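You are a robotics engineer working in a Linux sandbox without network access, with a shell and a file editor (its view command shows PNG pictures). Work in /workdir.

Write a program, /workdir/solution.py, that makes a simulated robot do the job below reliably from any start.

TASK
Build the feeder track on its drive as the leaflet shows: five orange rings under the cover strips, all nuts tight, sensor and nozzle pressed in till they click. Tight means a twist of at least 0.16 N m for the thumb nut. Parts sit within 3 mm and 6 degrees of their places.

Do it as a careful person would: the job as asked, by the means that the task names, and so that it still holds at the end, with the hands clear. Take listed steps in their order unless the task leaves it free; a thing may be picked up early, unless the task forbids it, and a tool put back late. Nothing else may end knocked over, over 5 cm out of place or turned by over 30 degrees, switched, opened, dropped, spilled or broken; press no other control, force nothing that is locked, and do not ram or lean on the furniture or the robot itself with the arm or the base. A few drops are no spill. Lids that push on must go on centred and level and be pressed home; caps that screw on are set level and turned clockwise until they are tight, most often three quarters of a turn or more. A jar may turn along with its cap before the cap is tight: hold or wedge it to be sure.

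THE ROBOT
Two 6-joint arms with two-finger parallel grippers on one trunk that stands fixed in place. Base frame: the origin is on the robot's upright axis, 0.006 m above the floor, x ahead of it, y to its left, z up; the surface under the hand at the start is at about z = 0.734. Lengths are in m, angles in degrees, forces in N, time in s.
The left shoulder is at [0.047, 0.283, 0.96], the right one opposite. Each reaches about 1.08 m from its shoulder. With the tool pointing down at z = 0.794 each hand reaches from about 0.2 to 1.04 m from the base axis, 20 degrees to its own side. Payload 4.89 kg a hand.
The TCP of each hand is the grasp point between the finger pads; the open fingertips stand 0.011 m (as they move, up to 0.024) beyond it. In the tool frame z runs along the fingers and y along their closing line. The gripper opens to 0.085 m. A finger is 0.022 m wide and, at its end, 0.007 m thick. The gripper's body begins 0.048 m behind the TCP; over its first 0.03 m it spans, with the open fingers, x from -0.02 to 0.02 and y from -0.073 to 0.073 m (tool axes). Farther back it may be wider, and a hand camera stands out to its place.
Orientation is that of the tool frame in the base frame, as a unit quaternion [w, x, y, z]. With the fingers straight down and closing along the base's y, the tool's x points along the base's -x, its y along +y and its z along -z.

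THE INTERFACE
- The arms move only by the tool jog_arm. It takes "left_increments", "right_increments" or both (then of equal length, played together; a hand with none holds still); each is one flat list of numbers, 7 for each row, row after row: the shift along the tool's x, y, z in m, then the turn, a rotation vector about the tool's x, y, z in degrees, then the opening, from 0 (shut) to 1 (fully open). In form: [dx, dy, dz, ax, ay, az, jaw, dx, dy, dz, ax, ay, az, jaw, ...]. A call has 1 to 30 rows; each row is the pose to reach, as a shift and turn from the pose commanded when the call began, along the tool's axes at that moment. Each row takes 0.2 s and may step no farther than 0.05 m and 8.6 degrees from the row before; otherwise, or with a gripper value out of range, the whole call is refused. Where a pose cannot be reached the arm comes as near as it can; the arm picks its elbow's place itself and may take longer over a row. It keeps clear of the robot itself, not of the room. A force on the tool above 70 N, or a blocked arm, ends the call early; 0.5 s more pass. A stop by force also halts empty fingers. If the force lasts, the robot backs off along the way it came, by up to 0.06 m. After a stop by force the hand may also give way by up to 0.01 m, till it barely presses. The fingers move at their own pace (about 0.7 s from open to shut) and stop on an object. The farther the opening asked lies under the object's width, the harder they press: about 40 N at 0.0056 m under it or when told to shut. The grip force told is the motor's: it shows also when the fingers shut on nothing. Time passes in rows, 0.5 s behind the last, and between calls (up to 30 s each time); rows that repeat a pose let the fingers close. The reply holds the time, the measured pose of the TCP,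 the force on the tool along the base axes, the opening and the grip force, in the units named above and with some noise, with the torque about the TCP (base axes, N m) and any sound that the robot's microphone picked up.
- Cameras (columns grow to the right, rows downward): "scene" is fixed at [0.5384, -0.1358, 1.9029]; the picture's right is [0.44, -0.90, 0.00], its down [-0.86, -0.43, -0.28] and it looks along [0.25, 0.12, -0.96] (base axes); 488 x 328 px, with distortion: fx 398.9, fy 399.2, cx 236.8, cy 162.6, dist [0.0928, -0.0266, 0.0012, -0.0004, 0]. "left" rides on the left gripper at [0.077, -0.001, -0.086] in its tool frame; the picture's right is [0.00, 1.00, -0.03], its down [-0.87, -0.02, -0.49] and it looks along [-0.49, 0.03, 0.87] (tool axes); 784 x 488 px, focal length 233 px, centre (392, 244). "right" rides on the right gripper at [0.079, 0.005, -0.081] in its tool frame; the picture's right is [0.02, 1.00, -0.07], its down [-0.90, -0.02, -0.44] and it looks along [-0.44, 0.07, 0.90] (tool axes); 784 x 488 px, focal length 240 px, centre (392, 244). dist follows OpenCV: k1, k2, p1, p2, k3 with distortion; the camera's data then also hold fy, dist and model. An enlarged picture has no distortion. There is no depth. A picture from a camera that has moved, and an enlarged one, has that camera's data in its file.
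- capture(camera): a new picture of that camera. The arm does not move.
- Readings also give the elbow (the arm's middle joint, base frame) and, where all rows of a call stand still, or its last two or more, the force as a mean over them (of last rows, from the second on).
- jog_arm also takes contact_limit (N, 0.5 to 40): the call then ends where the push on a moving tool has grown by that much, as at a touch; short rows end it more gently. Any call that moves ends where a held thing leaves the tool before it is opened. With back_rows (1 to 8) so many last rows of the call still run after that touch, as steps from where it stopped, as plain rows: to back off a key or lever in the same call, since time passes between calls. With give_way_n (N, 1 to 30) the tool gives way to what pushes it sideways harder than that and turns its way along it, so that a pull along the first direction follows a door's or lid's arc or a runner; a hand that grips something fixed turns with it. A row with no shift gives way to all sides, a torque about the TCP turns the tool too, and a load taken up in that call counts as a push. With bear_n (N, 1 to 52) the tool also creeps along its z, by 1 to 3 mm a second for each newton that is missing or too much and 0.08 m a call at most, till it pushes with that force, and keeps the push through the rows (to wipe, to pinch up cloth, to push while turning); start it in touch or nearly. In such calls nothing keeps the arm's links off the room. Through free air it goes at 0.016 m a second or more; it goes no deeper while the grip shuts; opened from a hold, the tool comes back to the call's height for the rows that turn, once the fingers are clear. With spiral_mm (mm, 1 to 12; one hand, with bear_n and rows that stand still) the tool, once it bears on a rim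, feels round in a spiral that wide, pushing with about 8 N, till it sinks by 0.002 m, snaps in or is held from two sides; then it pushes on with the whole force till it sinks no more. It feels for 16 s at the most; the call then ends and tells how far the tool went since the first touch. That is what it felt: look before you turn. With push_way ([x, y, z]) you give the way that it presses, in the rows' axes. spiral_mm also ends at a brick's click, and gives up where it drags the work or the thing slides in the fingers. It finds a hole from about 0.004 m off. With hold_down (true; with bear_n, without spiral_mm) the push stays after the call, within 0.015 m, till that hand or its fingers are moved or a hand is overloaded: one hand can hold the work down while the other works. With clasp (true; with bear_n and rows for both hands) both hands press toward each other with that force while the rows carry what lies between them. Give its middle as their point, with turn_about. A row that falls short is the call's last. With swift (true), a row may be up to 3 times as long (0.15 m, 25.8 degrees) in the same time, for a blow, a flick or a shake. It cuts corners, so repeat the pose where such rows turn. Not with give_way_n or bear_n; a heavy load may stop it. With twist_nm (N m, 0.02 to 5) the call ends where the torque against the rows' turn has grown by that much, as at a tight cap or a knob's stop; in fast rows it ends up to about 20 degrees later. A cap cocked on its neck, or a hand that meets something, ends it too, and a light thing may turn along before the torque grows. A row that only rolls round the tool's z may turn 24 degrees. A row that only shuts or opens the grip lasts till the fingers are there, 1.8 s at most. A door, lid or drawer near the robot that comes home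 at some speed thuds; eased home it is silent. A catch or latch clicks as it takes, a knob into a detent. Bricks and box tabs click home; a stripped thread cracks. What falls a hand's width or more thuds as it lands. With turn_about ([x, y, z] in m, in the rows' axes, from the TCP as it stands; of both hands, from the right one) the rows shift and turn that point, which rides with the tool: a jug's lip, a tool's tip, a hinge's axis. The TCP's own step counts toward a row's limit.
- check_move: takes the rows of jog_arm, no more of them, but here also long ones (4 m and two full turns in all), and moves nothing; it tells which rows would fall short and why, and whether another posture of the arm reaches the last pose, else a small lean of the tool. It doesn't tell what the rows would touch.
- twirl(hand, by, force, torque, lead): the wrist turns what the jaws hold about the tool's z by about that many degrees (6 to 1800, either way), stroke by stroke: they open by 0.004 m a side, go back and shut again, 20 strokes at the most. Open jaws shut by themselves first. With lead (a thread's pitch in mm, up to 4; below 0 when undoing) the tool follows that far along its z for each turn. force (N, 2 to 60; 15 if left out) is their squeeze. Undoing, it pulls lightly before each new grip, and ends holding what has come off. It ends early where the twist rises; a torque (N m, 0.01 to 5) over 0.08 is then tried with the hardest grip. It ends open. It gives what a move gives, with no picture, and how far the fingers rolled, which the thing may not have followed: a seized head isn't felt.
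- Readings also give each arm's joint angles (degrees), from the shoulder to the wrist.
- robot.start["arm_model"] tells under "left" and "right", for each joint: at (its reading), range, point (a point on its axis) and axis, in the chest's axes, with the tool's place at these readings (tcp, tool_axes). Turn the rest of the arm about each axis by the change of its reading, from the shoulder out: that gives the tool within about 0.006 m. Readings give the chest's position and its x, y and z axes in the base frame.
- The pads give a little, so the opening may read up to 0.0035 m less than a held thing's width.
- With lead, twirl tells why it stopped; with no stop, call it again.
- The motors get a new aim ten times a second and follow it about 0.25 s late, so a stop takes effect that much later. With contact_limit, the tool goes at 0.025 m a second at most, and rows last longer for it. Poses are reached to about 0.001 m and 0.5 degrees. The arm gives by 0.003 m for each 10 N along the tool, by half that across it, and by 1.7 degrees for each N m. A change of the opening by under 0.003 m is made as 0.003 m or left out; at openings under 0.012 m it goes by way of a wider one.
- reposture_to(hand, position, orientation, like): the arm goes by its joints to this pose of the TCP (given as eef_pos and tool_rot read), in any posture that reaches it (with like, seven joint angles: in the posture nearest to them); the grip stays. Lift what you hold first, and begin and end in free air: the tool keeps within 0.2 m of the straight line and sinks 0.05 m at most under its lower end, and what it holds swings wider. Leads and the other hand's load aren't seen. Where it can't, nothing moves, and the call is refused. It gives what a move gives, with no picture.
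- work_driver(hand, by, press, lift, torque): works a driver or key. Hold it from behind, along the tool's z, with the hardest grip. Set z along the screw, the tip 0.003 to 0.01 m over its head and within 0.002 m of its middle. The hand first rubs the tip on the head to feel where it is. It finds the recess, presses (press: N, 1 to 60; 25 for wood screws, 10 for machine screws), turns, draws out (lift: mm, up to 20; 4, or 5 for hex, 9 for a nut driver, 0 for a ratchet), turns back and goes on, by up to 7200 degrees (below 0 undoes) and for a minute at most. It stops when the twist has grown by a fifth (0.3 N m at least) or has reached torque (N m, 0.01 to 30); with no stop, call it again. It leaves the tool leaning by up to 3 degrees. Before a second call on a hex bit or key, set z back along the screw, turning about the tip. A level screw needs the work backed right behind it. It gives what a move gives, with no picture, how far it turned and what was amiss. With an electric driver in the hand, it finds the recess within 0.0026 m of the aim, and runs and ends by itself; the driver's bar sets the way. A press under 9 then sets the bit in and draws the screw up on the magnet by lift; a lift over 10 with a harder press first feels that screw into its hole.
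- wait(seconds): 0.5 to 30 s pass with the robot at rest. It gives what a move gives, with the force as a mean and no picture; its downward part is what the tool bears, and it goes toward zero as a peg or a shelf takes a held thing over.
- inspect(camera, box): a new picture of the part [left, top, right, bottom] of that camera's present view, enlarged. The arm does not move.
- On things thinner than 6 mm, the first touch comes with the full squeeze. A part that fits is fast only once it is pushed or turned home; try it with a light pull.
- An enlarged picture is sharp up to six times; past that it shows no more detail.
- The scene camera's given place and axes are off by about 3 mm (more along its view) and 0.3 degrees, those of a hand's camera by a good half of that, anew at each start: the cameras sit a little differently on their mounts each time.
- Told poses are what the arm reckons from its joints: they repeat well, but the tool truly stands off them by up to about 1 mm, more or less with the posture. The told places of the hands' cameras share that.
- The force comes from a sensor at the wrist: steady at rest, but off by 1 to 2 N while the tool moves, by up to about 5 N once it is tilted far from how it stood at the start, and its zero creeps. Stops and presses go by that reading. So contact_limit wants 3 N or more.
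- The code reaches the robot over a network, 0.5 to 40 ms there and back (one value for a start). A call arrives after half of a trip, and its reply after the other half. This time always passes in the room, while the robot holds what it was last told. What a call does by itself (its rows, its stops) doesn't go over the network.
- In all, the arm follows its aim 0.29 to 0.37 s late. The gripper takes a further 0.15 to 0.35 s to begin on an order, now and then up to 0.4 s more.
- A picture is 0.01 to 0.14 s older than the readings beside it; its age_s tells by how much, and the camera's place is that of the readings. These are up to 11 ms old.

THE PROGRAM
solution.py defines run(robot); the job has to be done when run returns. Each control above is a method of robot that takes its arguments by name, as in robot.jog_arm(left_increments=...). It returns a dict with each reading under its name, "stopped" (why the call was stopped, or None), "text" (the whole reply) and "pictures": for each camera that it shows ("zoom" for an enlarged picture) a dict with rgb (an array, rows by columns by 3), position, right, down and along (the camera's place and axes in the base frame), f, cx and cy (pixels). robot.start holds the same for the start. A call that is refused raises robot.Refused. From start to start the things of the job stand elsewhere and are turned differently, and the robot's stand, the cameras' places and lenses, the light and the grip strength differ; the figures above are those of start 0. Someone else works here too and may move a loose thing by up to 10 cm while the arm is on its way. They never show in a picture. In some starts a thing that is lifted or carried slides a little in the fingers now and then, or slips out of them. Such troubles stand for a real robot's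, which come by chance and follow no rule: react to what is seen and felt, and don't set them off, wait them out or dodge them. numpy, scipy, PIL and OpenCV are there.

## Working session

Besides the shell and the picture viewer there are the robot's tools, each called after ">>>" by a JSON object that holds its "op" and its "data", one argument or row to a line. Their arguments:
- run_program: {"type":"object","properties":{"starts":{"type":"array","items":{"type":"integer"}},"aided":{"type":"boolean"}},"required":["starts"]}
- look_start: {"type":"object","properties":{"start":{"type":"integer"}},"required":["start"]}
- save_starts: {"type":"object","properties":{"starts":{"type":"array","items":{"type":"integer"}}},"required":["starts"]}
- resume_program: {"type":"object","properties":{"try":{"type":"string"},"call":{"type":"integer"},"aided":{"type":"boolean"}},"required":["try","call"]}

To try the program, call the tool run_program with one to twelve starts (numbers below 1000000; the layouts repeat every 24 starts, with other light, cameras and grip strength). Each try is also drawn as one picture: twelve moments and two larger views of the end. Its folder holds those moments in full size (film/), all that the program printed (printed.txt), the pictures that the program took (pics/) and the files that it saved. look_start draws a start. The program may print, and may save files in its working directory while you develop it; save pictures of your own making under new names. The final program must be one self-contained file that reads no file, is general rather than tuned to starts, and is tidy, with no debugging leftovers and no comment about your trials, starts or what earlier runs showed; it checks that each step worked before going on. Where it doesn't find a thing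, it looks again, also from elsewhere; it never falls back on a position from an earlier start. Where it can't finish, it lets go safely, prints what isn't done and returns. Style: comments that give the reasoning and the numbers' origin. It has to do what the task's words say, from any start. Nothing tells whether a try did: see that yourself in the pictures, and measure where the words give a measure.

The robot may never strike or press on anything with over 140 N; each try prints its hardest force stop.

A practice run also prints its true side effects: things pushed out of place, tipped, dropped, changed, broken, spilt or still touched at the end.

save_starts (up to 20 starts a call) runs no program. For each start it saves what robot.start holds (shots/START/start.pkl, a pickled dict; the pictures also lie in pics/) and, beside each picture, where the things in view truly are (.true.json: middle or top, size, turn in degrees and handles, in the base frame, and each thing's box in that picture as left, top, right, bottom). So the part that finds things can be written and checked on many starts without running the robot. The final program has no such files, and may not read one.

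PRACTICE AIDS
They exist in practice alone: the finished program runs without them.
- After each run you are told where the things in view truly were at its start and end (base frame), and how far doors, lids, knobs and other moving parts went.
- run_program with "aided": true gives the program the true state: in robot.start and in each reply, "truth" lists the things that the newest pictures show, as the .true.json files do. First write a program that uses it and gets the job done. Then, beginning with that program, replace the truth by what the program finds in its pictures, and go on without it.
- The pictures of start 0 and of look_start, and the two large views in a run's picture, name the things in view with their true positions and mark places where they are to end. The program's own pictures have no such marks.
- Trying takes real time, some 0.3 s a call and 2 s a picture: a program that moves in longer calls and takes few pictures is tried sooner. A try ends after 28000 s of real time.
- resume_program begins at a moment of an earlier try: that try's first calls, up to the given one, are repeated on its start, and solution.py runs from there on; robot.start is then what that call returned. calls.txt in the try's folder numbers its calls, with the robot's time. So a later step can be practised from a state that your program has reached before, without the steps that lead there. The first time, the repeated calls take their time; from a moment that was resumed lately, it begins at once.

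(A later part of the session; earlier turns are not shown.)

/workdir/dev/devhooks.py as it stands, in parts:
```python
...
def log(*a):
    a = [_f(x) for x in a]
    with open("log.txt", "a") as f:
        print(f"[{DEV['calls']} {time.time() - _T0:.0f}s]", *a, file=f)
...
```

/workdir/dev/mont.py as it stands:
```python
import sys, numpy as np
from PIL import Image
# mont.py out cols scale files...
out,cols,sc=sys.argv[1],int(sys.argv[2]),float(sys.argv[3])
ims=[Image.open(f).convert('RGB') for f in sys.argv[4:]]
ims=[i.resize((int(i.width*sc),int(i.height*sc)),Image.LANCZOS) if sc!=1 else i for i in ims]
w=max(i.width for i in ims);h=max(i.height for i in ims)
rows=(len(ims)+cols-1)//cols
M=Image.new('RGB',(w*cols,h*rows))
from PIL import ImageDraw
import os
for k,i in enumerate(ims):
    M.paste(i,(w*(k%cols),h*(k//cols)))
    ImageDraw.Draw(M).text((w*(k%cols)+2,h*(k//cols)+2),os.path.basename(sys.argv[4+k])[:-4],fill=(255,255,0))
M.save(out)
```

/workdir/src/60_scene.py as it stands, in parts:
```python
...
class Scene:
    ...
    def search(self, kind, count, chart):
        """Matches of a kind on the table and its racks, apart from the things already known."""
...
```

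```bash
cd /workdir && cat dev/lg dev/rp dev/devhooks.py dev/t_run.py dev/guard.py dev/mk.sh dev/t_res.py dev/plans.py; ls runs/023_start51 | head -30
```

```text
#!/bin/bash
# dev/lg run from to [grep]
awk -v a=$2 -v b=$3 '{n=substr($1,2)+0; if(n>=a&&n<=b){$2="";print}}' /workdir/runs/$1/log.txt | grep -E "${4:-.}" | sed 's/\[ /[/g' | cut -c2-150
#!/bin/bash
# dev/rp RUN from to : short replies
awk -v a=$2 -v b=$3 '$1>=a && $1<=b' /workdir/runs/$1/replies.txt | sed -E "s/(left|right)_(tool_rot|contact_force|moment|grip_width|finger_force)/\2/g; s/; (left|right) joints allow[^;]*//; s/; (left|right)_mean force[^;]*//; s/; stops so far[^;]*//; s/; the commanded pose.*//; s/jog_arm //; s/time: //; s/_eef_pos//; s/contact_force/F/; s/tool_rot/q/; s/grip_width/w/; s/finger_force/g/; s/moment/M/; s/, /,/g; s/the force on the tool //; s/ \((left|right) hand\)//; s/'push_way[^}]*//" | cut -c1-230

import os, pickle, time
np.set_printoptions(precision=4, suppress=True, linewidth=200)
_T0 = time.time()
DEV = {"calls": 0, "truth": None, "n": 0}
def _f(x):
    if isinstance(x, (float, np.floating)): return round(float(x), 4)
    if isinstance(x, (list, tuple)): return [_f(y) for y in x]
    return x
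def mmd(T): return f"{np.round(T[:3, 3] * 1000, 2)}{np.round(rotation_vector(T), 2)}"
def log(*a):
    a = [_f(x) for x in a]
    with open("log.txt", "a") as f:
        print(f"[{DEV['calls']} {time.time() - _T0:.0f}s]", *a, file=f)
class Spy:
    def __init__(s, r): s.r = r; s.start = r.start; s.Refused = r.Refused
    def __getattr__(s, name):
        def call(**kw):
            DEV["calls"] += 1
            out = getattr(s.r, name)(**kw)
            if out.get("truth") and out.get("pictures"): DEV["truth"] = out["truth"]
            if name != "inspect":
                with open("replies.txt", "a") as f:
                    print(DEV["calls"], name, {k: v for k, v in kw.items() if "increments" not in k}, "|", "; ".join(l for l in out["text"].split("\n") if not any(w in l[:22] for w in ("chest", "elbow", "joint angles", ("right_" if "left_increments" in kw or kw.get("hand") == "left" else "left_")))), file=f)
            return out
        return call
def dev_survey(scene, ch): dev_chart(scene, ch, [], "")
def dev_chart(scene, ch, more, tag=None):
    tag = f"_{DEV['calls']:04d}" if tag is None else tag
    pickle.dump([(dict(rgb=v.rgb, f=v.f, cx=v.centre[0] + .5, cy=v.centre[1] + .5), v.camera, v.tool, v.hand.side, v.hand.grey) for v in ch.views], open(f"views{tag}.pkl", "wb"))
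    im = np.stack([ch.mean(scene.table + 0.01, lambda v: np.ascontiguousarray(v.rgb[..., c])).real for c in range(3)], -1).astype(np.uint8)
    for t in scene.things() + [scene.leaflet] + more:
        for so in t.shape.solids[:3]:
            cv2.polylines(im, [cv2.convexHull(np.int32((apply(t.T, so.corners)[:, :2] - ch.low) / ch.cell + .5))], True, (0, 255, 255) if t in more else (255, 0, 255), 1)
    cv2.polylines(im, [np.int32((apply(scene.table_edge, [[-.7, 0, 0], [.7, 0, 0]])[:, :2] - ch.low) / ch.cell)], False, (0, 255, 0), 1)
    cv2.imwrite(f"map{tag}.png", np.ascontiguousarray(im.transpose(1, 0, 2)[::-1, ::-1, ::-1][40:-40, 60:-60]))
def dev_pic(name, views, items, part=None):
    """items: (shape, T) or functions of the view giving that"""
    ims = []
    for v in views:
        im = v.rgb.copy()
        for n, it in enumerate(items):
            sh, T = it(v) if callable(it) else it
            for u in edges_in(v, sh, T)[1]:
                cv2.circle(im, (int(u[0] * 16), int(u[1] * 16)), 20, [(255, 0, 255), (0, 255, 0), (0, 255, 255)][n % 3], -1, cv2.LINE_AA, 4)
        ims.append(im)
    cv2.imwrite(f"d{DEV['calls']:04d}_{name}{'_' + part.kind if part else ''}.jpg", np.hstack(ims)[..., ::-1])
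_KN = {'track bed': 'bed', 'guide rail': 'rail', 'cover strip': 'strip', 'stop block': 'stop', 'air block': 'air', 'trial ring': 'ring', 'queue sensor': 'sensor', 'blast nozzle': 'nozzle', 'thumb nut': 'nut'}
def dev_err(thing):
    tr = DEV["truth"]
    if not tr: return ""
    tr = tr["things"] if isinstance(tr, dict) else tr
    d = [(thing.middle - np.array(t["centre"]), t) for t in tr if _KN.get(t["name"]) == thing.kind]
    if not d: return "(no truth)"
    e, t = min(d, key=lambda a: np.linalg.norm(a[0]))
    return f"err {np.round(e * 1000, 1)} tilt {t.get('tilt')}" if np.linalg.norm(e) < 0.03 else "(far)"

def dev_save(job):
    n = len(job.built)
    st = dict(n=n, calls=DEV["calls"], flags=[(t.troubles, t.is_fresh, t.is_fast) for t in job.loose], cluttered=np.packbits(job.cluttered[1]), table=job.table, edge=job.table_edge, drive=(job.drive.kind, job.drive.scale, job.drive.T), leaflet=job.leaflet.T,
              loose=[(t.kind, t.scale, t.T) for t in job.loose], built=[(t.kind, t.scale, t.T) for t in job.built],
              hands=[(h.told_mount, h.mount, h.grey, {k: h.lens[k] for k in ("f", "cx", "cy")}, h in job.busy) for h in job.hands])
    pickle.dump(st, open(f"state_{DEV['calls']:04d}.pkl", "wb"))
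    log("=== step", n, STEPS[n].name if n < len(STEPS) else "end")
def dev_restore(robot, blob):
    import base64
    st = pickle.loads(base64.b64decode(blob)); job = Builder.__new__(Builder); job.robot = robot; job.hands = []; job.busy = set()
    for side, (told, mount, grey, lens, busy) in zip(("left", "right"), st["hands"]):
        h = Hand.__new__(Hand); h.robot, h.side, h.sounds = robot, side, []; h.note(robot.start); h.aim, h.jaw = h.pose, min(h.opening, FULL_OPENING)
        h.told_mount, h.mount, h.grey, h.load, h.lens = told, mount, grey, None, dict(lens, rgb=np.zeros((488, 784, 3))); job.hands.append(h)
        if busy: job.busy.add(h)
    job.table, job.table_edge, job.drive, job.leaflet = st["table"], st["edge"], Thing(*st["drive"]), Thing("leaflet", 1, st["leaflet"])
    job.failures = []; job.phantoms = []; DEV["calls"] = st.get("calls", 0); ch = Chart([]); sh = ch.cells.shape[:2]
    job.cluttered = ch, (np.unpackbits(st["cluttered"])[:sh[0] * sh[1]].reshape(sh) > 0 if "cluttered" in st else (apply(inverse(job.table_edge), ch.points(0))[..., 1] < 0.02) | (abs(ch.cells[..., 1]) > 0.5))
    for h in job.hands: h.dropped = None
    job.loose, job.built = [Thing(*a) for a in st["loose"]], [Thing(*a) for a in st["built"]]
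    for t, f in zip(job.loose, st.get("flags", [])): t.troubles, t.is_fresh, t.is_fast = f
    return job, st["n"]

_advance = Builder.advance
def _adv(self, *a):
    dev_save(self); return _advance(self, *a)
Builder.advance = _adv

_run = run
def run(robot):
    try: _run(Spy(robot)); log("END")
    except Exception:
        import traceback; log(traceback.format_exc()); print("CRASH")
#!/bin/bash
# dev/mk.sh state.pkl [last step] [extra file] : development build with an embedded state
cd /workdir
echo "BLOB = '$(base64 -w0 $1)'; LAST = ${2:-99}" > /tmp/blob.py
./build.sh /tmp/blob.py dev/t_run.py dev/t_res.py $3 dev/guard.py

def _init(self, robot): self.__dict__ = dev_restore(robot, BLOB)[0].__dict__
Builder.__init__ = _init
Builder.survey = Builder.measure_drive = lambda self: None
_build = Builder.build
def _bld(self, step):
    n = STEPS.index(step)
    if n > LAST: raise Trouble("practice ends here")
    if n >= len(self.built): _build(self, step)
Builder.build = _bld
exec(open('/workdir/dev/lib.py').read())
def job(a):
    sc=load_state(a if '/' in a else f'/workdir/data/state_{a}.pkl'); txt=f'{a}:'; t0=time.time()
    for st in STEPS[len(sc.built):]:
        k=sc.scale*MM; place=shift(k*np.array(st.place))@turn(Z,st.yaw)
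        seat,lift=sc.drive.T@place,k*(st.entry-st.place[2])
        if st.kind=='ring': seat,lift=raised(seat,lift-.8*MM),0
        c=sorted((t for t in sc.loose if t.kind==st.kind),key=lambda t:np.linalg.norm(t.middle-seat[:3,3]))
        if c:
            part=c[0]; part.T=levelled(part); part.T=raised(part.T,max(sc.table-part.corners[:,2].min(),0)); txt+=f' {st.kind[:3]}:'
            for n in range(4):
                p,d=Planner(sc,part,part.T).plan(seat,lift+2*MM,n)
                if not p:
                    for c,h,by,(s0,s1),way in sorted(sc.shoves(part,lambda s,T:Planner(s,part,T).plan(seat,lift+2*MM,n)[0]),key=lambda o:o[0]):
                        lane=[part.at(shift(share*by)@part.T) for share in np.linspace(0,1.2,9)]
                        for o in way:
                            q=Planner(sc,o,o.T).aside(lane); txt+=f'(move {o.kind} {q and np.round(q.goal[:3,3],2)})'
                            if q: o.T=q.goal
                        txt+=f'SHOVE{np.round(by[:2]/MM)}l{angle(s0[:3,2],-Z):.0f}>'; part.T=shift(by)@part.T; break
                    else: txt+=f'NONE{np.round(part.middle[:2],2)}'; break
                    continue
                if min(apart(p.take@inverse(p.hold.tool),T)[1] for T in twins(part.kind,part.T))>3 and KINDS[part.kind].period: txt+='~'
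                a0,a1=angle(p.take[:3,2],-Z),angle((p.goal@p.hold.tool)[:3,2],-Z)
                txt+=f'{p.hand.side[0]}'+(f'{a0:.0f}/{a1:.0f}' if max(a0,a1)>2 else '')
                if d: break
                txt+='>'; part.T=p.goal
                if not any(abs(angle(part.T[:3,2],Z)-abs(l[1]))<3 for l in KINDS[part.kind].lies):
                    txt+='T'; part.T=resting(part.kind,part.scale,swing(part.T[:3,2],Z)@pose(part.T[:3,:3]),[*part.middle[:2],sc.table]).T
            sc.loose.remove(part)
        else: txt+=f' {st.kind[:3]}:-'
        sc.built.append(Thing(st.kind,sc.scale,place))
    return txt+f' {time.time()-t0:.0f}s'
for l in pmap(job,sys.argv[1:]): print(l,flush=True)
calls.txt
d0062_drive.jpg
d0067_exam_bed.jpg
d0071_exam_rail.jpg
d0074_hover_rail.jpg
d0079_load_rail.jpg
d0087_exam_rail.jpg
d0089_hover_rail.jpg
d0095_load_rail.jpg
d0103_exam_bed.jpg
d0112_exam_bed.jpg
d0115_hover_bed.jpg
d0123_guide.jpg
d0125_load_bed.jpg
d0137_exam_bed.jpg
d0141_exam_rail.jpg
d0143_hover_rail.jpg
d0151_guide.jpg
d0153_load_rail.jpg
d0166_exam_rail.jpg
d0171_exam_rail.jpg
d0173_hover_rail.jpg
d0181_load_rail.jpg
d0189_exam_rail.jpg
d0192_hover_rail.jpg
d0200_guide.jpg
d0202_load_rail.jpg
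d0212_exam_rail.jpg
d0216_exam_stop.jpg
d0218_hover_stop.jpg
```

```bash
cd /workdir && grep -n "TROUBLE" runs/023_start*/log.txt | cut -c1-170
```

```text
runs/023_start48/log.txt:102:[247 621s] TROUBLE the part does not go down into its seat
runs/023_start48/log.txt:171:[404 903s] TROUBLE the part has slid too far in the fingers
runs/023_start49/log.txt:297:[717 1800s] TROUBLE the part was not where it had been
runs/023_start50/log.txt:322:[775 1920s] TROUBLE a part slipped out of the fingers
runs/023_start51/log.txt:168:[404 937s] TROUBLE the fingers did not get hold of the part
runs/023_start51/log.txt:187:[440 1000s] TROUBLE the fingers did not get hold of the part
runs/023_start51/log.txt:193:[453 1039s] TROUBLE the fingers did not get hold of the part
runs/023_start51/log.txt:199:[466 1083s] TROUBLE the fingers did not get hold of the part
runs/023_start51/log.txt:204:[473 1105s] TROUBLE the part has been moved
runs/023_start51/log.txt:207:[478 1119s] TROUBLE no hand can get at the part
runs/023_start51/log.txt:212:[485 1142s] TROUBLE the part has been moved
runs/023_start51/log.txt:214:[486 1144s] TROUBLE the right camera cannot get a view of [ 0.92 -0.17  0.77]
runs/023_start51/log.txt:216:[487 1145s] TROUBLE the right camera cannot get a view of [ 0.92 -0.17  0.77]
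runs/023_start52/log.txt:22:[79 369s] TROUBLE the fingers did not get hold of the part
runs/023_start52/log.txt:27:[92 389s] TROUBLE the part was not where it had been
runs/023_start52/log.txt:30:[97 396s] TROUBLE no hand can get at the part
runs/023_start52/log.txt:33:[102 404s] TROUBLE no hand can get at the part
runs/023_start52/log.txt:36:[107 412s] TROUBLE no hand can get at the part
runs/023_start52/log.txt:39:[112 421s] TROUBLE no hand can get at the part
runs/023_start52/log.txt:42:[117 429s] TROUBLE no hand can get at the part
runs/023_start52/log.txt:45:[122 437s] TROUBLE no hand can get at the part
runs/023_start53/log.txt:59:[165 497s] TROUBLE the part was not where it had been
runs/023_start53/log.txt:113:[275 697s] TROUBLE the part does not go down into its seat
runs/023_start55/log.txt:70:[174 476s] TROUBLE a part slipped out of the fingers
runs/023_start55/log.txt:160:[368 847s] TROUBLE a part slipped out of the fingers
runs/023_start55/log.txt:192:[443 999s] TROUBLE the fingers did not get hold of the part
runs/023_start55/log.txt:211:[480 1064s] TROUBLE the fingers did not get hold of the part
runs/023_start55/log.txt:217:[490 1081s] TROUBLE the fingers did not get hold of the part
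runs/023_start55/log.txt:223:[500 1097s] TROUBLE the fingers did not get hold of the part
runs/023_start55/log.txt:229:[510 1115s] TROUBLE the fingers did not get hold of the part
runs/023_start55/log.txt:235:[521 1133s] TROUBLE the fingers did not get hold of the part
runs/023_start55/log.txt:241:[532 1152s] TROUBLE the fingers did not get hold of the part
runs/023_start55/log.txt:247:[543 1173s] TROUBLE the fingers did not get hold of the part
runs/023_start55/log.txt:253:[554 1192s] TROUBLE the fingers did not get hold of the part
runs/023_start57/log.txt:210:[496 1101s] TROUBLE the fingers did not get hold of the part
```

```bash
cd /workdir && dev/lg 023_start51 390 490 | cut -c1-140; dev/rp 023_start51 396 404
```

```text
391  === step 9 air block
395  examine air [0.9026] [0.4 -0.1 -0.8] tilt 0.5 err [0.5 -0.7 0.1] tilt 0
395  misfit 0.6183 0.0353 0.5799
395  === step 10 cover strip 1
399  examine strip [0.9049] [0.4 0.7 -0.3] tilt 1.2 err [0.5 -0.3 0.2] tilt 0
399  plan right True 31.361 20.38 20.0051
401  hover 0.7934 err [0.5 -0.4 0.3] tilt 0
404  gripped 0.0184 0.012 0.0027 [0.7 -1.9 0.4] [-6.61 -0.15 -17.16][-0.33 0.15 -0.07]
404  TROUBLE the fingers did not get hold of the part
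405  === step 10 cover strip 1
409  examine strip [0.8796] [0.1 0. 0.1] tilt 1.3 err [-0.3 -0.6 0.2] tilt 0
409  plan right True 0.0013 0.0 0.0051
411  hover 0.8291 err [-0.2 -0.5 0.2] tilt 0
414  gripped 0.0002 0.0029 0.0027 [0.1 -0.1 0. ] [-0.06 -0.15 -0.16][-0.06 -0.1 0.03]
419  track 0.8573 [-0.02 -0.32 0.08][-0. 0. 0.1]
421  load 0.8002 0.8002 [0.08 -0.01 -0.01] [0. -0.2 0.2] err [-0.4 -0. -0.4] tilt 0
424  down 0.0854 [-0.1 0.3 1.1] True
425  down 0.0854 [0. 0.6 3.7] False
425  lowered 0.0854 [-0.24 0.38] [-0.1 0. 2.8]
427  === step 10 cover strip 1
431  examine strip [0.8814] [0.5 -0.4 -0.5] tilt 1.0 err [0.2 -1. -0.8] tilt 0
431  misfit 0.6138 -0.2983 0.1785
431  === step 11 cover strip 2
435  examine strip [0.9125] [-0.3 -0.5 0.6] tilt 0.8 err [0.2 -0.9 0.9] tilt 0
435  plan right True 42.1529 17.8417 15.9949
437  hover 0.8457 err [0.3 -0.8 0.7] tilt 0
440  gripped 0.0223 0.0128 0.0027 [2.4 -2.7 2.3] [5.25 -3.48 -21.38][0.45 -0.21 -0.17]
440  TROUBLE the fingers did not get hold of the part
441  === step 11 cover strip 2
445  examine strip [0.9177] [-0.1 0. -0.4] tilt 0.7 err [0.2 -0.8 0.4] tilt 0
445  plan right True 46.1499 17.8417 15.9949
447  hover 0.7546 err [0.3 -0.9 0.4] tilt 0
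453  gripped 0.021 0.0128 0.0027 [1.3 -1.4 1.4] [-5.39 1.12 -20.25][0.05 -0.16 0.04]
453  TROUBLE the fingers did not get hold of the part
454  === step 11 cover strip 2
458  examine strip [0.9139] [0.2 0.3 0.2] tilt 1.1 err [0.5 -0.6 0.7] tilt 0
458  plan right True 35.3501 20.38 19.9949
460  hover 0.8701 err [0.5 -0.5 0.7] tilt 0
466  gripped 0.0261 0.0125 0.0027 [1.1 -1.2 0.4] [6.84 6.56 -24.37][-0.93 0.24 -0.37]
466  TROUBLE the fingers did not get hold of the part
467  === step 11 cover strip 2
471  examine strip [0.3029, 0.5516, 0.6363] [-4.4 -4.4 -1.6] tilt 90.3 err [0.1 -1.9 -0.8] tilt 90
471  plan right False 117.4183 21.6439 30.1357
473  hover 0.2174 err [-0.2 -1.4 17.7] tilt 90
473  TROUBLE the part has been moved
474  === step 11 cover strip 2
478  examine strip [0.6191, 0.6191, 0.6174] [0.1 1.6 -18.4] tilt 89.0 err [-0. 0.1 -0.6] tilt 90
478  TROUBLE no hand can get at the part
479  === step 11 cover strip 2
483  examine strip [0.6006, 0.5769, 0.7504] [-4.1 -0.1 -6.1] tilt 107.6 err [-4.1 0. -6. ] tilt 90
483  plan right False 103.0427 31.8937 41.059
485  hover 0.3194 err [-4.3 -0.1 11.1] tilt 90
485  TROUBLE the part has been moved
486  === step 11 cover strip 2
486  TROUBLE the right camera cannot get a view of [0.92 -0.17 0.77]
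487  === step 11 cover strip 2
487  TROUBLE the right camera cannot get a view of [0.92 -0.17 0.77]
490  END
396 {} | 742.0; right: [0.9781,-0.1016,0.8656]; q: [-0.122,0.787,-0.592,0.126]; F: [-0.4,0.0,-0.3]; M: [-0.01,-0.1,-0.01]; w: 0.0381; g: 0.0
398 {} | 744.6; right: [0.9217,-0.0795,0.8729]; q: [0.079,-0.507,0.858,-0.032]; F: [1.2,-0.7,0.1]; M: [0.07,0.13,0.02]; w: 0.0381; g: 0.1
400 {} | 747.5; right: [0.935,-0.1776,0.809]; q: [0.104,-0.655,0.735,0.14]; F: [0.3,-1.7,0.7]; M: [0.17,0.07,-0.02]; w: 0.012; g: 0.1
402 {} | 749.2; right: [0.9351,-0.1776,0.798]; q: [0.104,-0.655,0.735,0.141]; F: [0.2,-0.9,0.5]; M: [0.06,0.05,0.01]; w: 0.012; g: 0.0
403 {'contact_limit': 4} | 750.5; right: [0.9344,-0.178,0.7948]; q: [0.103,-0.656,0.735,0.141]; F: [0.2,-1.4,0.7]; M: [0.11,0.04,-0.04]; w: 0.012; g: 0.1; stopped in row 4: changed by as much as was asked
404 {'contact_limit': 4} | 751.7; right: [0.9344,-0.1771,0.7946]; q: [0.103,-0.656,0.734,0.143]; F: [0.7,-1.9,0.4]; M: [0.21,0.11,0.0]; w: 0.012; g: 0.1; stopped in row 3: changed by as much as was asked
```

```bash
cd /workdir && python3 dev/mont.py /tmp/a.png 1 0.7 runs/023_start51/d0471_exam_strip.jpg runs/023_start51/d0478_exam_strip.jpg runs/023_start51/d0483_exam_strip.jpg; dev/rp 023_start51 459 467
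```

```text
459 {} | 848.8; right: [0.9345,-0.1779,0.8109]; q: [-0.143,0.735,0.655,0.102]; F: [5.5,-1.8,5.1]; M: [0.07,0.59,0.13]; w: 0.0128; g: 0.0
461 {} | 850.5; right: [0.935,-0.179,0.8063]; q: [-0.148,0.735,0.655,0.094]; F: [12.3,-2.2,17.4]; M: [-0.2,1.52,0.29]; w: 0.0131; g: 0.4
462 {} | 851.8; right: [0.9372,-0.1786,0.8049]; q: [-0.145,0.731,0.659,0.102]; F: [16.8,-3.6,26.4]; M: [-0.34,2.34,0.52]; w: 0.0136; g: 2.1
463 {} | 853.2; right: [0.9398,-0.1792,0.8037]; q: [-0.137,0.732,0.659,0.109]; F: [17.5,-7.8,29.1]; M: [-0.25,2.63,0.75]; w: 0.0136; g: 3.1
464 {} | 854.5; right: [0.9385,-0.1815,0.8009]; q: [-0.152,0.732,0.659,0.086]; F: [3.2,1.1,2.7]; M: [-0.2,0.3,0.13]; w: 0.0157; g: 0.6; stopped in row 4: passed its limit at 285 N (the readings are from after the stop)
465 {'contact_limit': 4} | 855.8; right: [0.9406,-0.1797,0.8006]; q: [-0.138,0.73,0.66,0.112]; F: [1.8,-1.8,1.9]; M: [0.18,0.27,0.0]; w: 0.0125; g: 0.3; stopped in row 4: changed by as much as was asked
466 {'contact_limit': 4} | 856.7; right: [0.941,-0.1801,0.8014]; q: [-0.137,0.733,0.657,0.113]; F: [1.1,-1.2,0.4]; M: [0.12,0.17,0.02]; w: 0.0125; g: 0.1; stopped in row 2: changed by as much as was asked
467 {} | 858.5; right: [0.9427,-0.1793,0.8352]; q: [-0.136,0.733,0.657,0.116]; F: [0.1,-1.4,-0.5]; M: [0.18,0.05,-0.04]; w: 0.0125; g: 0.0
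```

View /tmp/a.png

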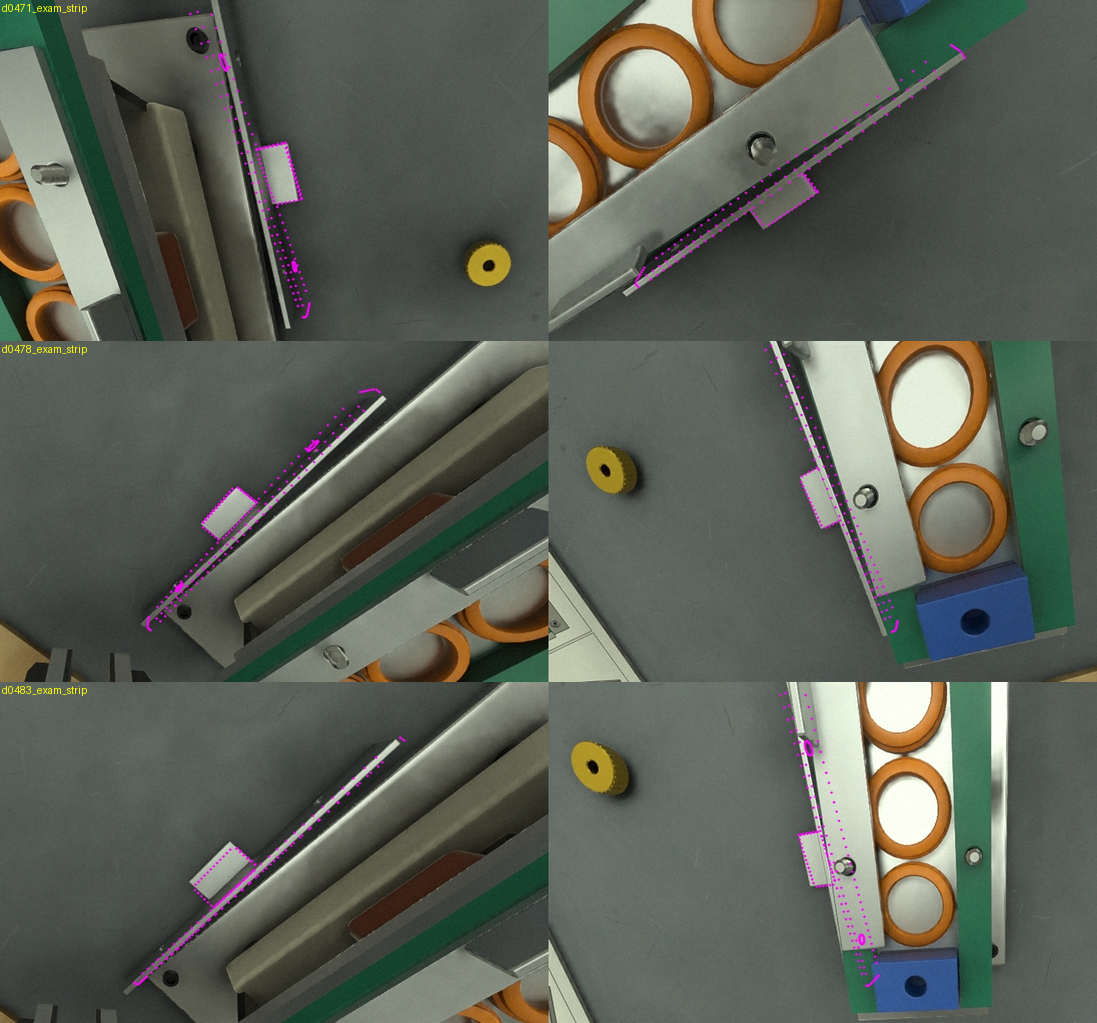

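```bash
cd /workdir && cat dev/ed.py dev/lib.py; dev/lg 023_start52 60 100; dev/lg 023_start48 195 262 | cut -c1-110
```

```text
def sub(p,*pairs):
    s=open('/workdir/'+p).read()
    for a,b in pairs:
        if isinstance(a,tuple): i=s.index(a[0]); a=s[i:s.index(a[1],i) if a[1] else None]
        assert s.count(a)==1,(p,a,s.count(a)); s=s.replace(a,b)
    open('/workdir/'+p,'w').write(s)
import os; os.environ["OMP_NUM_THREADS"]=os.environ["OPENBLAS_NUM_THREADS"]="1"
import glob,pickle,json,sys,os,time
for f in sorted(glob.glob('/workdir/src/*.py')): exec(compile(open(f).read(),f,'exec'))
exec(open('/workdir/dev/devhooks.py').read())
LOG=[]
def log(*a): LOG.append(' '.join(str(_f(x)) for x in a))
from PIL import Image
def campose(p):
    R=np.array([p['right'],p['down'],p['along']]).T; u,_,v=np.linalg.svd(R); return pose(u@v,p['position'])
def toolpose(d,side):
    q=d[side+'_tool_rot']; return pose(Rotation.from_quat([*q[1:],q[0]]).as_matrix(),d[side+'_eef_pos'])
def mosaic(ims,cols,f='/tmp/a.png'):
    h=max(i.shape[0] for i in ims); w=max(i.shape[1] for i in ims)
    M=np.zeros((h*((len(ims)+cols-1)//cols),w*cols,3),np.uint8)
    for k,i in enumerate(ims): M[h*(k//cols):h*(k//cols)+i.shape[0],w*(k%cols):w*(k%cols)+i.shape[1]]=i
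    Image.fromarray(M).save(f)
def dots(im,px,col=(255,0,255),r=1):
    for u in px: cv2.circle(im,(int(round(u[0]*16)),int(round(u[1]*16))),int(r*16),col,-1,cv2.LINE_AA,4)
    return im
def truth_of(s):
    seen={}
    for c in ['scene','left','right']:
        for t in json.load(open(f'/workdir/shots/{s}/pics/000_{c}.true.json'))['things']:
            seen[(t['name'],tuple(t['centre']))]=t
    return [seen[k] for k in sorted(seen)]
class FH:
    def __init__(s,side,grey=None): s.side=side; s.grey=grey; s.opening=0.085
def load_views(run):
    H={}
    return [View(p,c,t,H.setdefault(side,FH(side,g))) for p,c,t,side,g in pickle.load(open(f'/workdir/runs/{run}/views.pkl','rb'))]
def load_state(path):
    import base64
    class R: start=pickle.load(open('/workdir/shots/0/start.pkl','rb'))
    return dev_restore(R,base64.b64encode(open(path,'rb').read()))[0]
KN={'track bed':'bed','guide rail':'rail','cover strip':'strip','stop block':'stop','air block':'air','trial ring':'ring','queue sensor':'sensor','blast nozzle':'nozzle','thumb nut':'nut'}
def true_things(s):
    tr=truth_of(s); S=[t for t in tr if t['name']=='track bed'][0]['size'][0]/0.23; out=[]
    for t in tr:
        k=KN[t['name']]; sh=kit_shape(k,S)
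        out.append((k,sh,shift(t['centre'])@turn(Z,t['yaw'])@turn(X,t['tilt'] if t['tilt']>20 else 0)@shift(-sh.middle),t))
    return S,out
def overlay(view,items,centre=None,half=0.14,out=(520,330)):
    """crop round centre, enlarged, with model edges"""
    if centre is None: lo=np.zeros(2); k=out[0]/784
    else:
        c=view.project(np.asarray(centre)); r=half/view.pixel_size(np.asarray(centre)); k=out[0]/(2*r); lo=c-np.array(out)/2/k
    im=cv2.warpAffine(view.rgb,np.array([[k,0,-lo[0]*k],[0,k,-lo[1]*k]]),out,flags=cv2.INTER_CUBIC)
    for n,(sh,T) in enumerate(items):
        dots(im,(edges_in(view,sh,T)[1]-lo)*k,[(255,0,255),(0,255,0),(0,255,255),(255,255,0)][n%4],0.7)
    return im
def pmap(job,args):
    from multiprocessing import Pool
    cv2.setNumThreads(1)
    with Pool(2) as p:
        for l in p.imap(job,args): yield l
ALL=[s+k for s in range(12) for k in (0,24)]
68  labels 105.3376
68  drive 1.0667 [804.91 -56.91 818.92][0. 0.01 -92.56] 0.7357
68  === step 0 bed
73  examine bed [0.9672] [0.3 0.1 0.1] tilt 0.2 err [0.5 -0.1 0.9] tilt 0
73  plan left True 41.9855 8.5406 3.007
76  hover 0.9308 err [0.4 -0.1 0.8] tilt 0
79  gripped 0.0005 0.0 0.0629 [-1.1 -0.9 4.7] [-0.94 4.34 -12.63][-1.1 0.25 0.05]
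79  TROUBLE the fingers did not get hold of the part
80  === step 0 bed
84  examine bed [0.0689, 0.1927, 0.1674] [17.1 6.1 12.6] tilt 1.8 err [-16.4 4. 13.4] tilt 11
92  found bed [1.04]
92  look_for bed 1.0428 [1.0421 0.3352 0.753 ] from [1.0084 0.3329 0.7357] err [0.1 0.2 -1. ] tilt 11
92  TROUBLE the part was not where it had been
93  === step 0 bed
97  examine bed [0.96] [-0.2 -0. 1.1] tilt 11.0 err [-0.1 0.2 0.1] tilt 11
97  TROUBLE no hand can get at the part
98  === step 0 bed
199  down 8.6481 [0.7 0.1 0.6] True
200  down 8.6481 [0.5 0.2 0.7] True
200  lowered 8.6481 [-2.5 0.26] [1.4 0.6 0.2]
202  load 0.8297 0.8297 [-0.15 -0.01 0.14] [0.1 0. 0. ] err [-1. -0.4 0.3] tilt 0
208  down 5.9481 [0. -0.3 0.1] True
209  down 5.8481 [0.8 -1.2 -1. ] True
209  lowered 5.8481 [-0.59 -1.03] [1.8 -0.3 -1.5]
211  load 0.8277 0.8277 [-0.16 0.01 0.15] [0.1 -0.1 -0. ] err [-0.4 0.2 -0.1] tilt 0
214  down 8.5481 [0.2 0.4 -0.1] True
215  down 8.5481 [-0.5 0.3 0.4] True
215  lowered 8.5481 [-1.49 -0.13] [0.2 0.3 0.1]
217  load 0.8308 0.8308 [-0.15 -0.01 0.13] [0.2 -0. -0.1] err [-0.6 0.2 0.2] tilt 0
221  down 8.4481 [-0.3 0.3 2.1] True
222  down 8.4481 [-0.6 0.6 2.2] True
222  lowered 8.4481 [0.5 0.88] [0.8 0.9 0.9]
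224  load 0.8279 0.8279 [-0.15 0.02 0.12] [0.2 -0.1 -0. ] err [-0.3 -0.4 0.3] tilt 0
229  down 8.3481 [-0.4 0. 1.3] True
230  down 8.3481 [-0.4 0.3 1.3] True
230  lowered 8.3481 [0.61 -0.62] [1.2 0.4 0.5]
232  load 0.8289 0.8289 [-0.15 0. 0.12] [0.1 -0.1 -0. ] err [-1. -0.3 0.3] tilt 0
235  down 8.5481 [0.2 0.4 0.8] True
236  down 8.4481 [0. 0. 0.3] True
236  lowered 8.4481 [-1.1 0.87] [0.8 0.3 -0.7]
238  load 0.8303 0.8303 [-0.15 -0.01 0.12] [0.2 0. -0. ] err [-0.4 -0.5 0.2] tilt 0
244  down 8.6481 [-0.8 0. 1.3] True
245  down 8.6481 [0. 0.2 0.6] True
245  lowered 8.6481 [1.71 -0.01] [1.3 1.1 -0.6]
247  load 0.8276 0.8276 [-0.16 -0. 0.13] [0.1 -0.1 -0. ] err [-1.2 -0.1 -0.1] tilt 0
247  TROUBLE the part does not go down into its seat
249  DROP stopped in row 7 (right hand): the held thing left the tool; the commanded pose is now the measured 
259  found stop [1.03]
259  look_for stop 1.0328 [0.748 -0.0607 0.7443] from [0.7708 -0.0552 0.734 ] err [-1. 0.3 1.3] tilt 90
259  === step 3 stop block
```

```bash
cd /workdir && cat > dev/pecks.py <<'E'
import sys,re,glob
pat=sys.argv[1]
for d in sorted(sum((glob.glob(f'/workdir/runs/{a}_*') for a in sys.argv[2:]),[])):
    step=None; out={}
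    for l in open(d+'/log.txt'):
        m=re.search(r'=== step \d+ (.*)',l)
        if m: step=m.group(1)
        if step and re.search(pat,step):
            m=re.search(r'\[(\d+) .*plan (\w)\w+ True \S+ \S+ (\S+)',l)
            if m: out.setdefault(step,[]).append(f'|{m.group(1)}{m.group(2)}{float(m.group(3)):.0f}:')
            m=re.search(r'lowered (\S+) \[\s*(\S+)\s+(\S+?)\s*\]',l)
            if m: out[step].append('%.1f(%.1f,%.1f)'%tuple(map(float,m.groups())))
    print(d[-11:],'  '.join(k[:4]+' '+' '.join(v) for k,v in out.items()))
E
python3 dev/pecks.py block 021 022 023
```

```text
/021_start3 
/021_start8 stop |146r20:  air  |392l9:
022_start48 
022_start49 
022_start50 
022_start51 
022_start52 
022_start53 
022_start54 stop |196l3: -0.3(-0.1,0.4)
022_start55 
022_start56 stop |144r20: 0.3(0.3,0.3)  air  |327l9: -0.4(-0.2,-0.1)
022_start57 
022_start58 stop |152l3: 0.3(-0.6,0.3)
022_start59 
023_start48 stop |162r3: 8.4(-0.1,0.3) 8.3(1.0,-0.1) 5.8(-0.5,-0.0) 8.6(-2.5,0.3) 5.8(-0.6,-1.0) 8.5(-1.5,-0.1) 8.4(0.5,0.9) 8.3(0.6,-0.6) 8.4(-1.1,0.9) 8.6(1.7,-0.0) |280r0: 8.0(0.7,0.4) -0.1(-0.5,0.1)  air  |461l30: 0.3(-0.5,0.2)
023_start49 stop |147r0: 0.1(0.2,-0.2)  air  |308r0: -0.3(-0.3,0.0)
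023_start50 stop |157r0: 11.0(0.4,0.6) 10.5(-0.7,-0.9) 10.6(-0.8,0.5) 10.8(0.3,-0.1) 10.9(1.6,0.2) 10.6(-1.5,-0.1) 10.9(1.1,-0.1) 10.8(0.6,-1.1) 1.2(-0.4,-0.5)  air  |362r12: 0.3(0.1,-0.1)
023_start51 stop |216r0: 0.5(-0.6,0.1)  air  |373r0: -0.8(0.6,-0.3)
023_start52 
023_start53 stop |203r0: 6.4(-0.2,-0.1) 9.4(1.5,0.2) 9.6(-1.4,-0.1) 6.5(-0.1,0.4) 9.3(0.7,-1.0) 9.6(1.1,1.2) 9.7(-1.1,-1.6) 9.6(-0.8,0.6) 9.5(1.0,-0.1) 9.3(-0.3,-1.0) |284r0: 9.7(0.0,0.7) 1.4(-0.3,-0.1)  air  |456r12: 0.5(-0.2,-0.2)
023_start55 stop |167r0: |203r0: -0.2(0.8,0.4)  air  |357l0: |399l0: 7.6(-0.3,-0.1) -0.6(0.5,-0.1)
023_start57 stop |143r0: 9.2(-0.1,-0.3) 6.5(0.5,-0.0) 9.2(-1.5,0.7) 9.0(-0.8,-0.1) -0.1(1.2,0.1)  air  |334l0: 0.3(0.2,0.1)
```

```bash
cd /workdir && grep -l spiral dev/* runs/*/replies.txt runs/*/calls.txt 2>/dev/null; grep -h spiral runs/*/replies.txt | cut -c1-420 | head -8; grep -h "\] drive [01]\.[0-9]\{3,\} \[" runs/023_start{48,50,53,55,57}/log.txt; python3 dev/mont.py /tmp/a.png 2 0.8 runs/023_start48/d0211_load_stop.jpg runs/023_start48/d0263_exam_stop.jpg  2>&1 | tail -1; ls runs/023_start48 | grep stop | tr '\n' ' '
```

```text
[72 345s] drive 0.9241 [830.9   22.56 806.11][  0.     0.   -90.56] 0.734
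[72 357s] drive 1.0644 [836.29 -15.09 814.22][ -0.    0.  -85.5] 0.7312
[71 346s] drive 0.9371 [823.32  45.52 820.54][  0.     0.   -91.16] 0.7474
[70 325s] drive 0.9347 [842.99 -65.02 812.7 ][  0.     0.   -87.88] 0.7398
[60 249s] drive 1.0468 [849.1  -29.01 817.86][  0.    -0.   -96.42] 0.7362
FileNotFoundError: [Errno 2] No such file or directory: 'runs/023_start48/d0263_exam_stop.jpg'
d0162_exam_stop.jpg d0165_hover_stop.jpg d0175_load_stop.jpg d0181_load_stop.jpg d0187_load_stop.jpg d0194_load_stop.jpg d0202_load_stop.jpg d0211_load_stop.jpg d0217_load_stop.jpg d0224_load_stop.jpg d0232_load_stop.jpg d0238_load_stop.jpg d0247_load_stop.jpg d0265_exam_stop.jpg d0267_hover_stop.jpg d0272_load_stop.jpg d0280_exam_stop.jpg d0283_hover_stop.jpg d0294_load_stop.jpg d0300_load_stop.jpg d0309_exam_stop.jpg 
```

```bash
cd /workdir && python3 - <<'E'
from PIL import Image
a=Image.open('runs/023_start48/d0265_exam_stop.jpg'); b=Image.open('runs/023_start48/d0211_load_stop.jpg'); c=Image.open('runs/023_start48/d0309_exam_stop.jpg')
M=Image.new('RGB',(1568,976)); M.paste(a,(0,0)); M.paste(b,(0,488)); M.paste(c.crop((0,0,784,488)),(784,488)); M.save('/tmp/a.png')
E
dev/rp 023_start48 188 194; dev/rp 023_start48 301 304
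```

```text
188 {} | 396.6; right: [0.8293,-0.0619,0.8672]; q: [0.018,0.713,0.701,-0.01]; F: [1.1,0.8,-1.5]; M: [-0.13,0.16,-0.01]; w: 0.0297; g: 42.8
189 {} | 397.9; right: [0.8294,-0.0619,0.867]; q: [0.017,0.71,0.704,-0.016]; F: [0.8,0.5,-1.0]; M: [-0.09,0.13,0.0]; w: 0.0297; g: 42.2
190 {'contact_limit': 4} | 399.7; right: [0.8296,-0.0619,0.857]; q: [0.017,0.71,0.704,-0.016]; F: [0.8,-0.9,-0.6]; M: [0.11,0.12,0.01]; w: 0.0297; g: 43.1
191 {'contact_limit': 6} | 401.2; right: [0.8295,-0.0625,0.854]; q: [0.017,0.71,0.704,-0.016]; F: [0.8,-0.4,0.6]; M: [-0.01,0.17,0.0]; w: 0.0297; g: 42.0; stopped in row 5: changed by as much as was asked
192 {'contact_limit': 6} | 402.6; right: [0.8297,-0.0627,0.8537]; q: [0.017,0.71,0.704,-0.016]; F: [1.1,0.6,-0.8]; M: [-0.1,0.16,0.0]; w: 0.0297; g: 43.3; stopped in row 4: changed by as much as was asked
193 {} | 404.6; right: [0.8301,-0.0617,0.8697]; q: [0.017,0.71,0.704,-0.016]; F: [0.7,0.0,-1.1]; M: [-0.03,0.1,0.0]; w: 0.0297; g: 43.1
301 {} | 594.6; right: [0.8277,-0.0635,0.8656]; q: [0.0,0.005,1.0,0.001]; F: [1.5,-0.2,-0.6]; M: [0.02,0.23,0.0]; w: 0.0183; g: 42.7
302 {'contact_limit': 4} | 596.4; right: [0.8279,-0.0636,0.8558]; q: [0.0,0.005,1.0,0.001]; F: [0.3,0.0,0.5]; M: [0.0,0.05,0.01]; w: 0.0183; g: 42.4
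303 {'contact_limit': 6} | 598.6; right: [0.8279,-0.0639,0.8458]; q: [-0.001,0.005,1.0,0.001]; F: [0.6,-0.6,5.8]; M: [-0.03,0.31,-0.01]; w: 0.0183; g: 42.5
304 {} | 600.4; right: [0.8279,-0.0639,0.8458]; q: [0.0,0.005,1.0,0.001]; F: [1.3,-0.1,-0.4]; M: [-0.01,0.18,0.0]; w: 0.0249; g: 0.0
```

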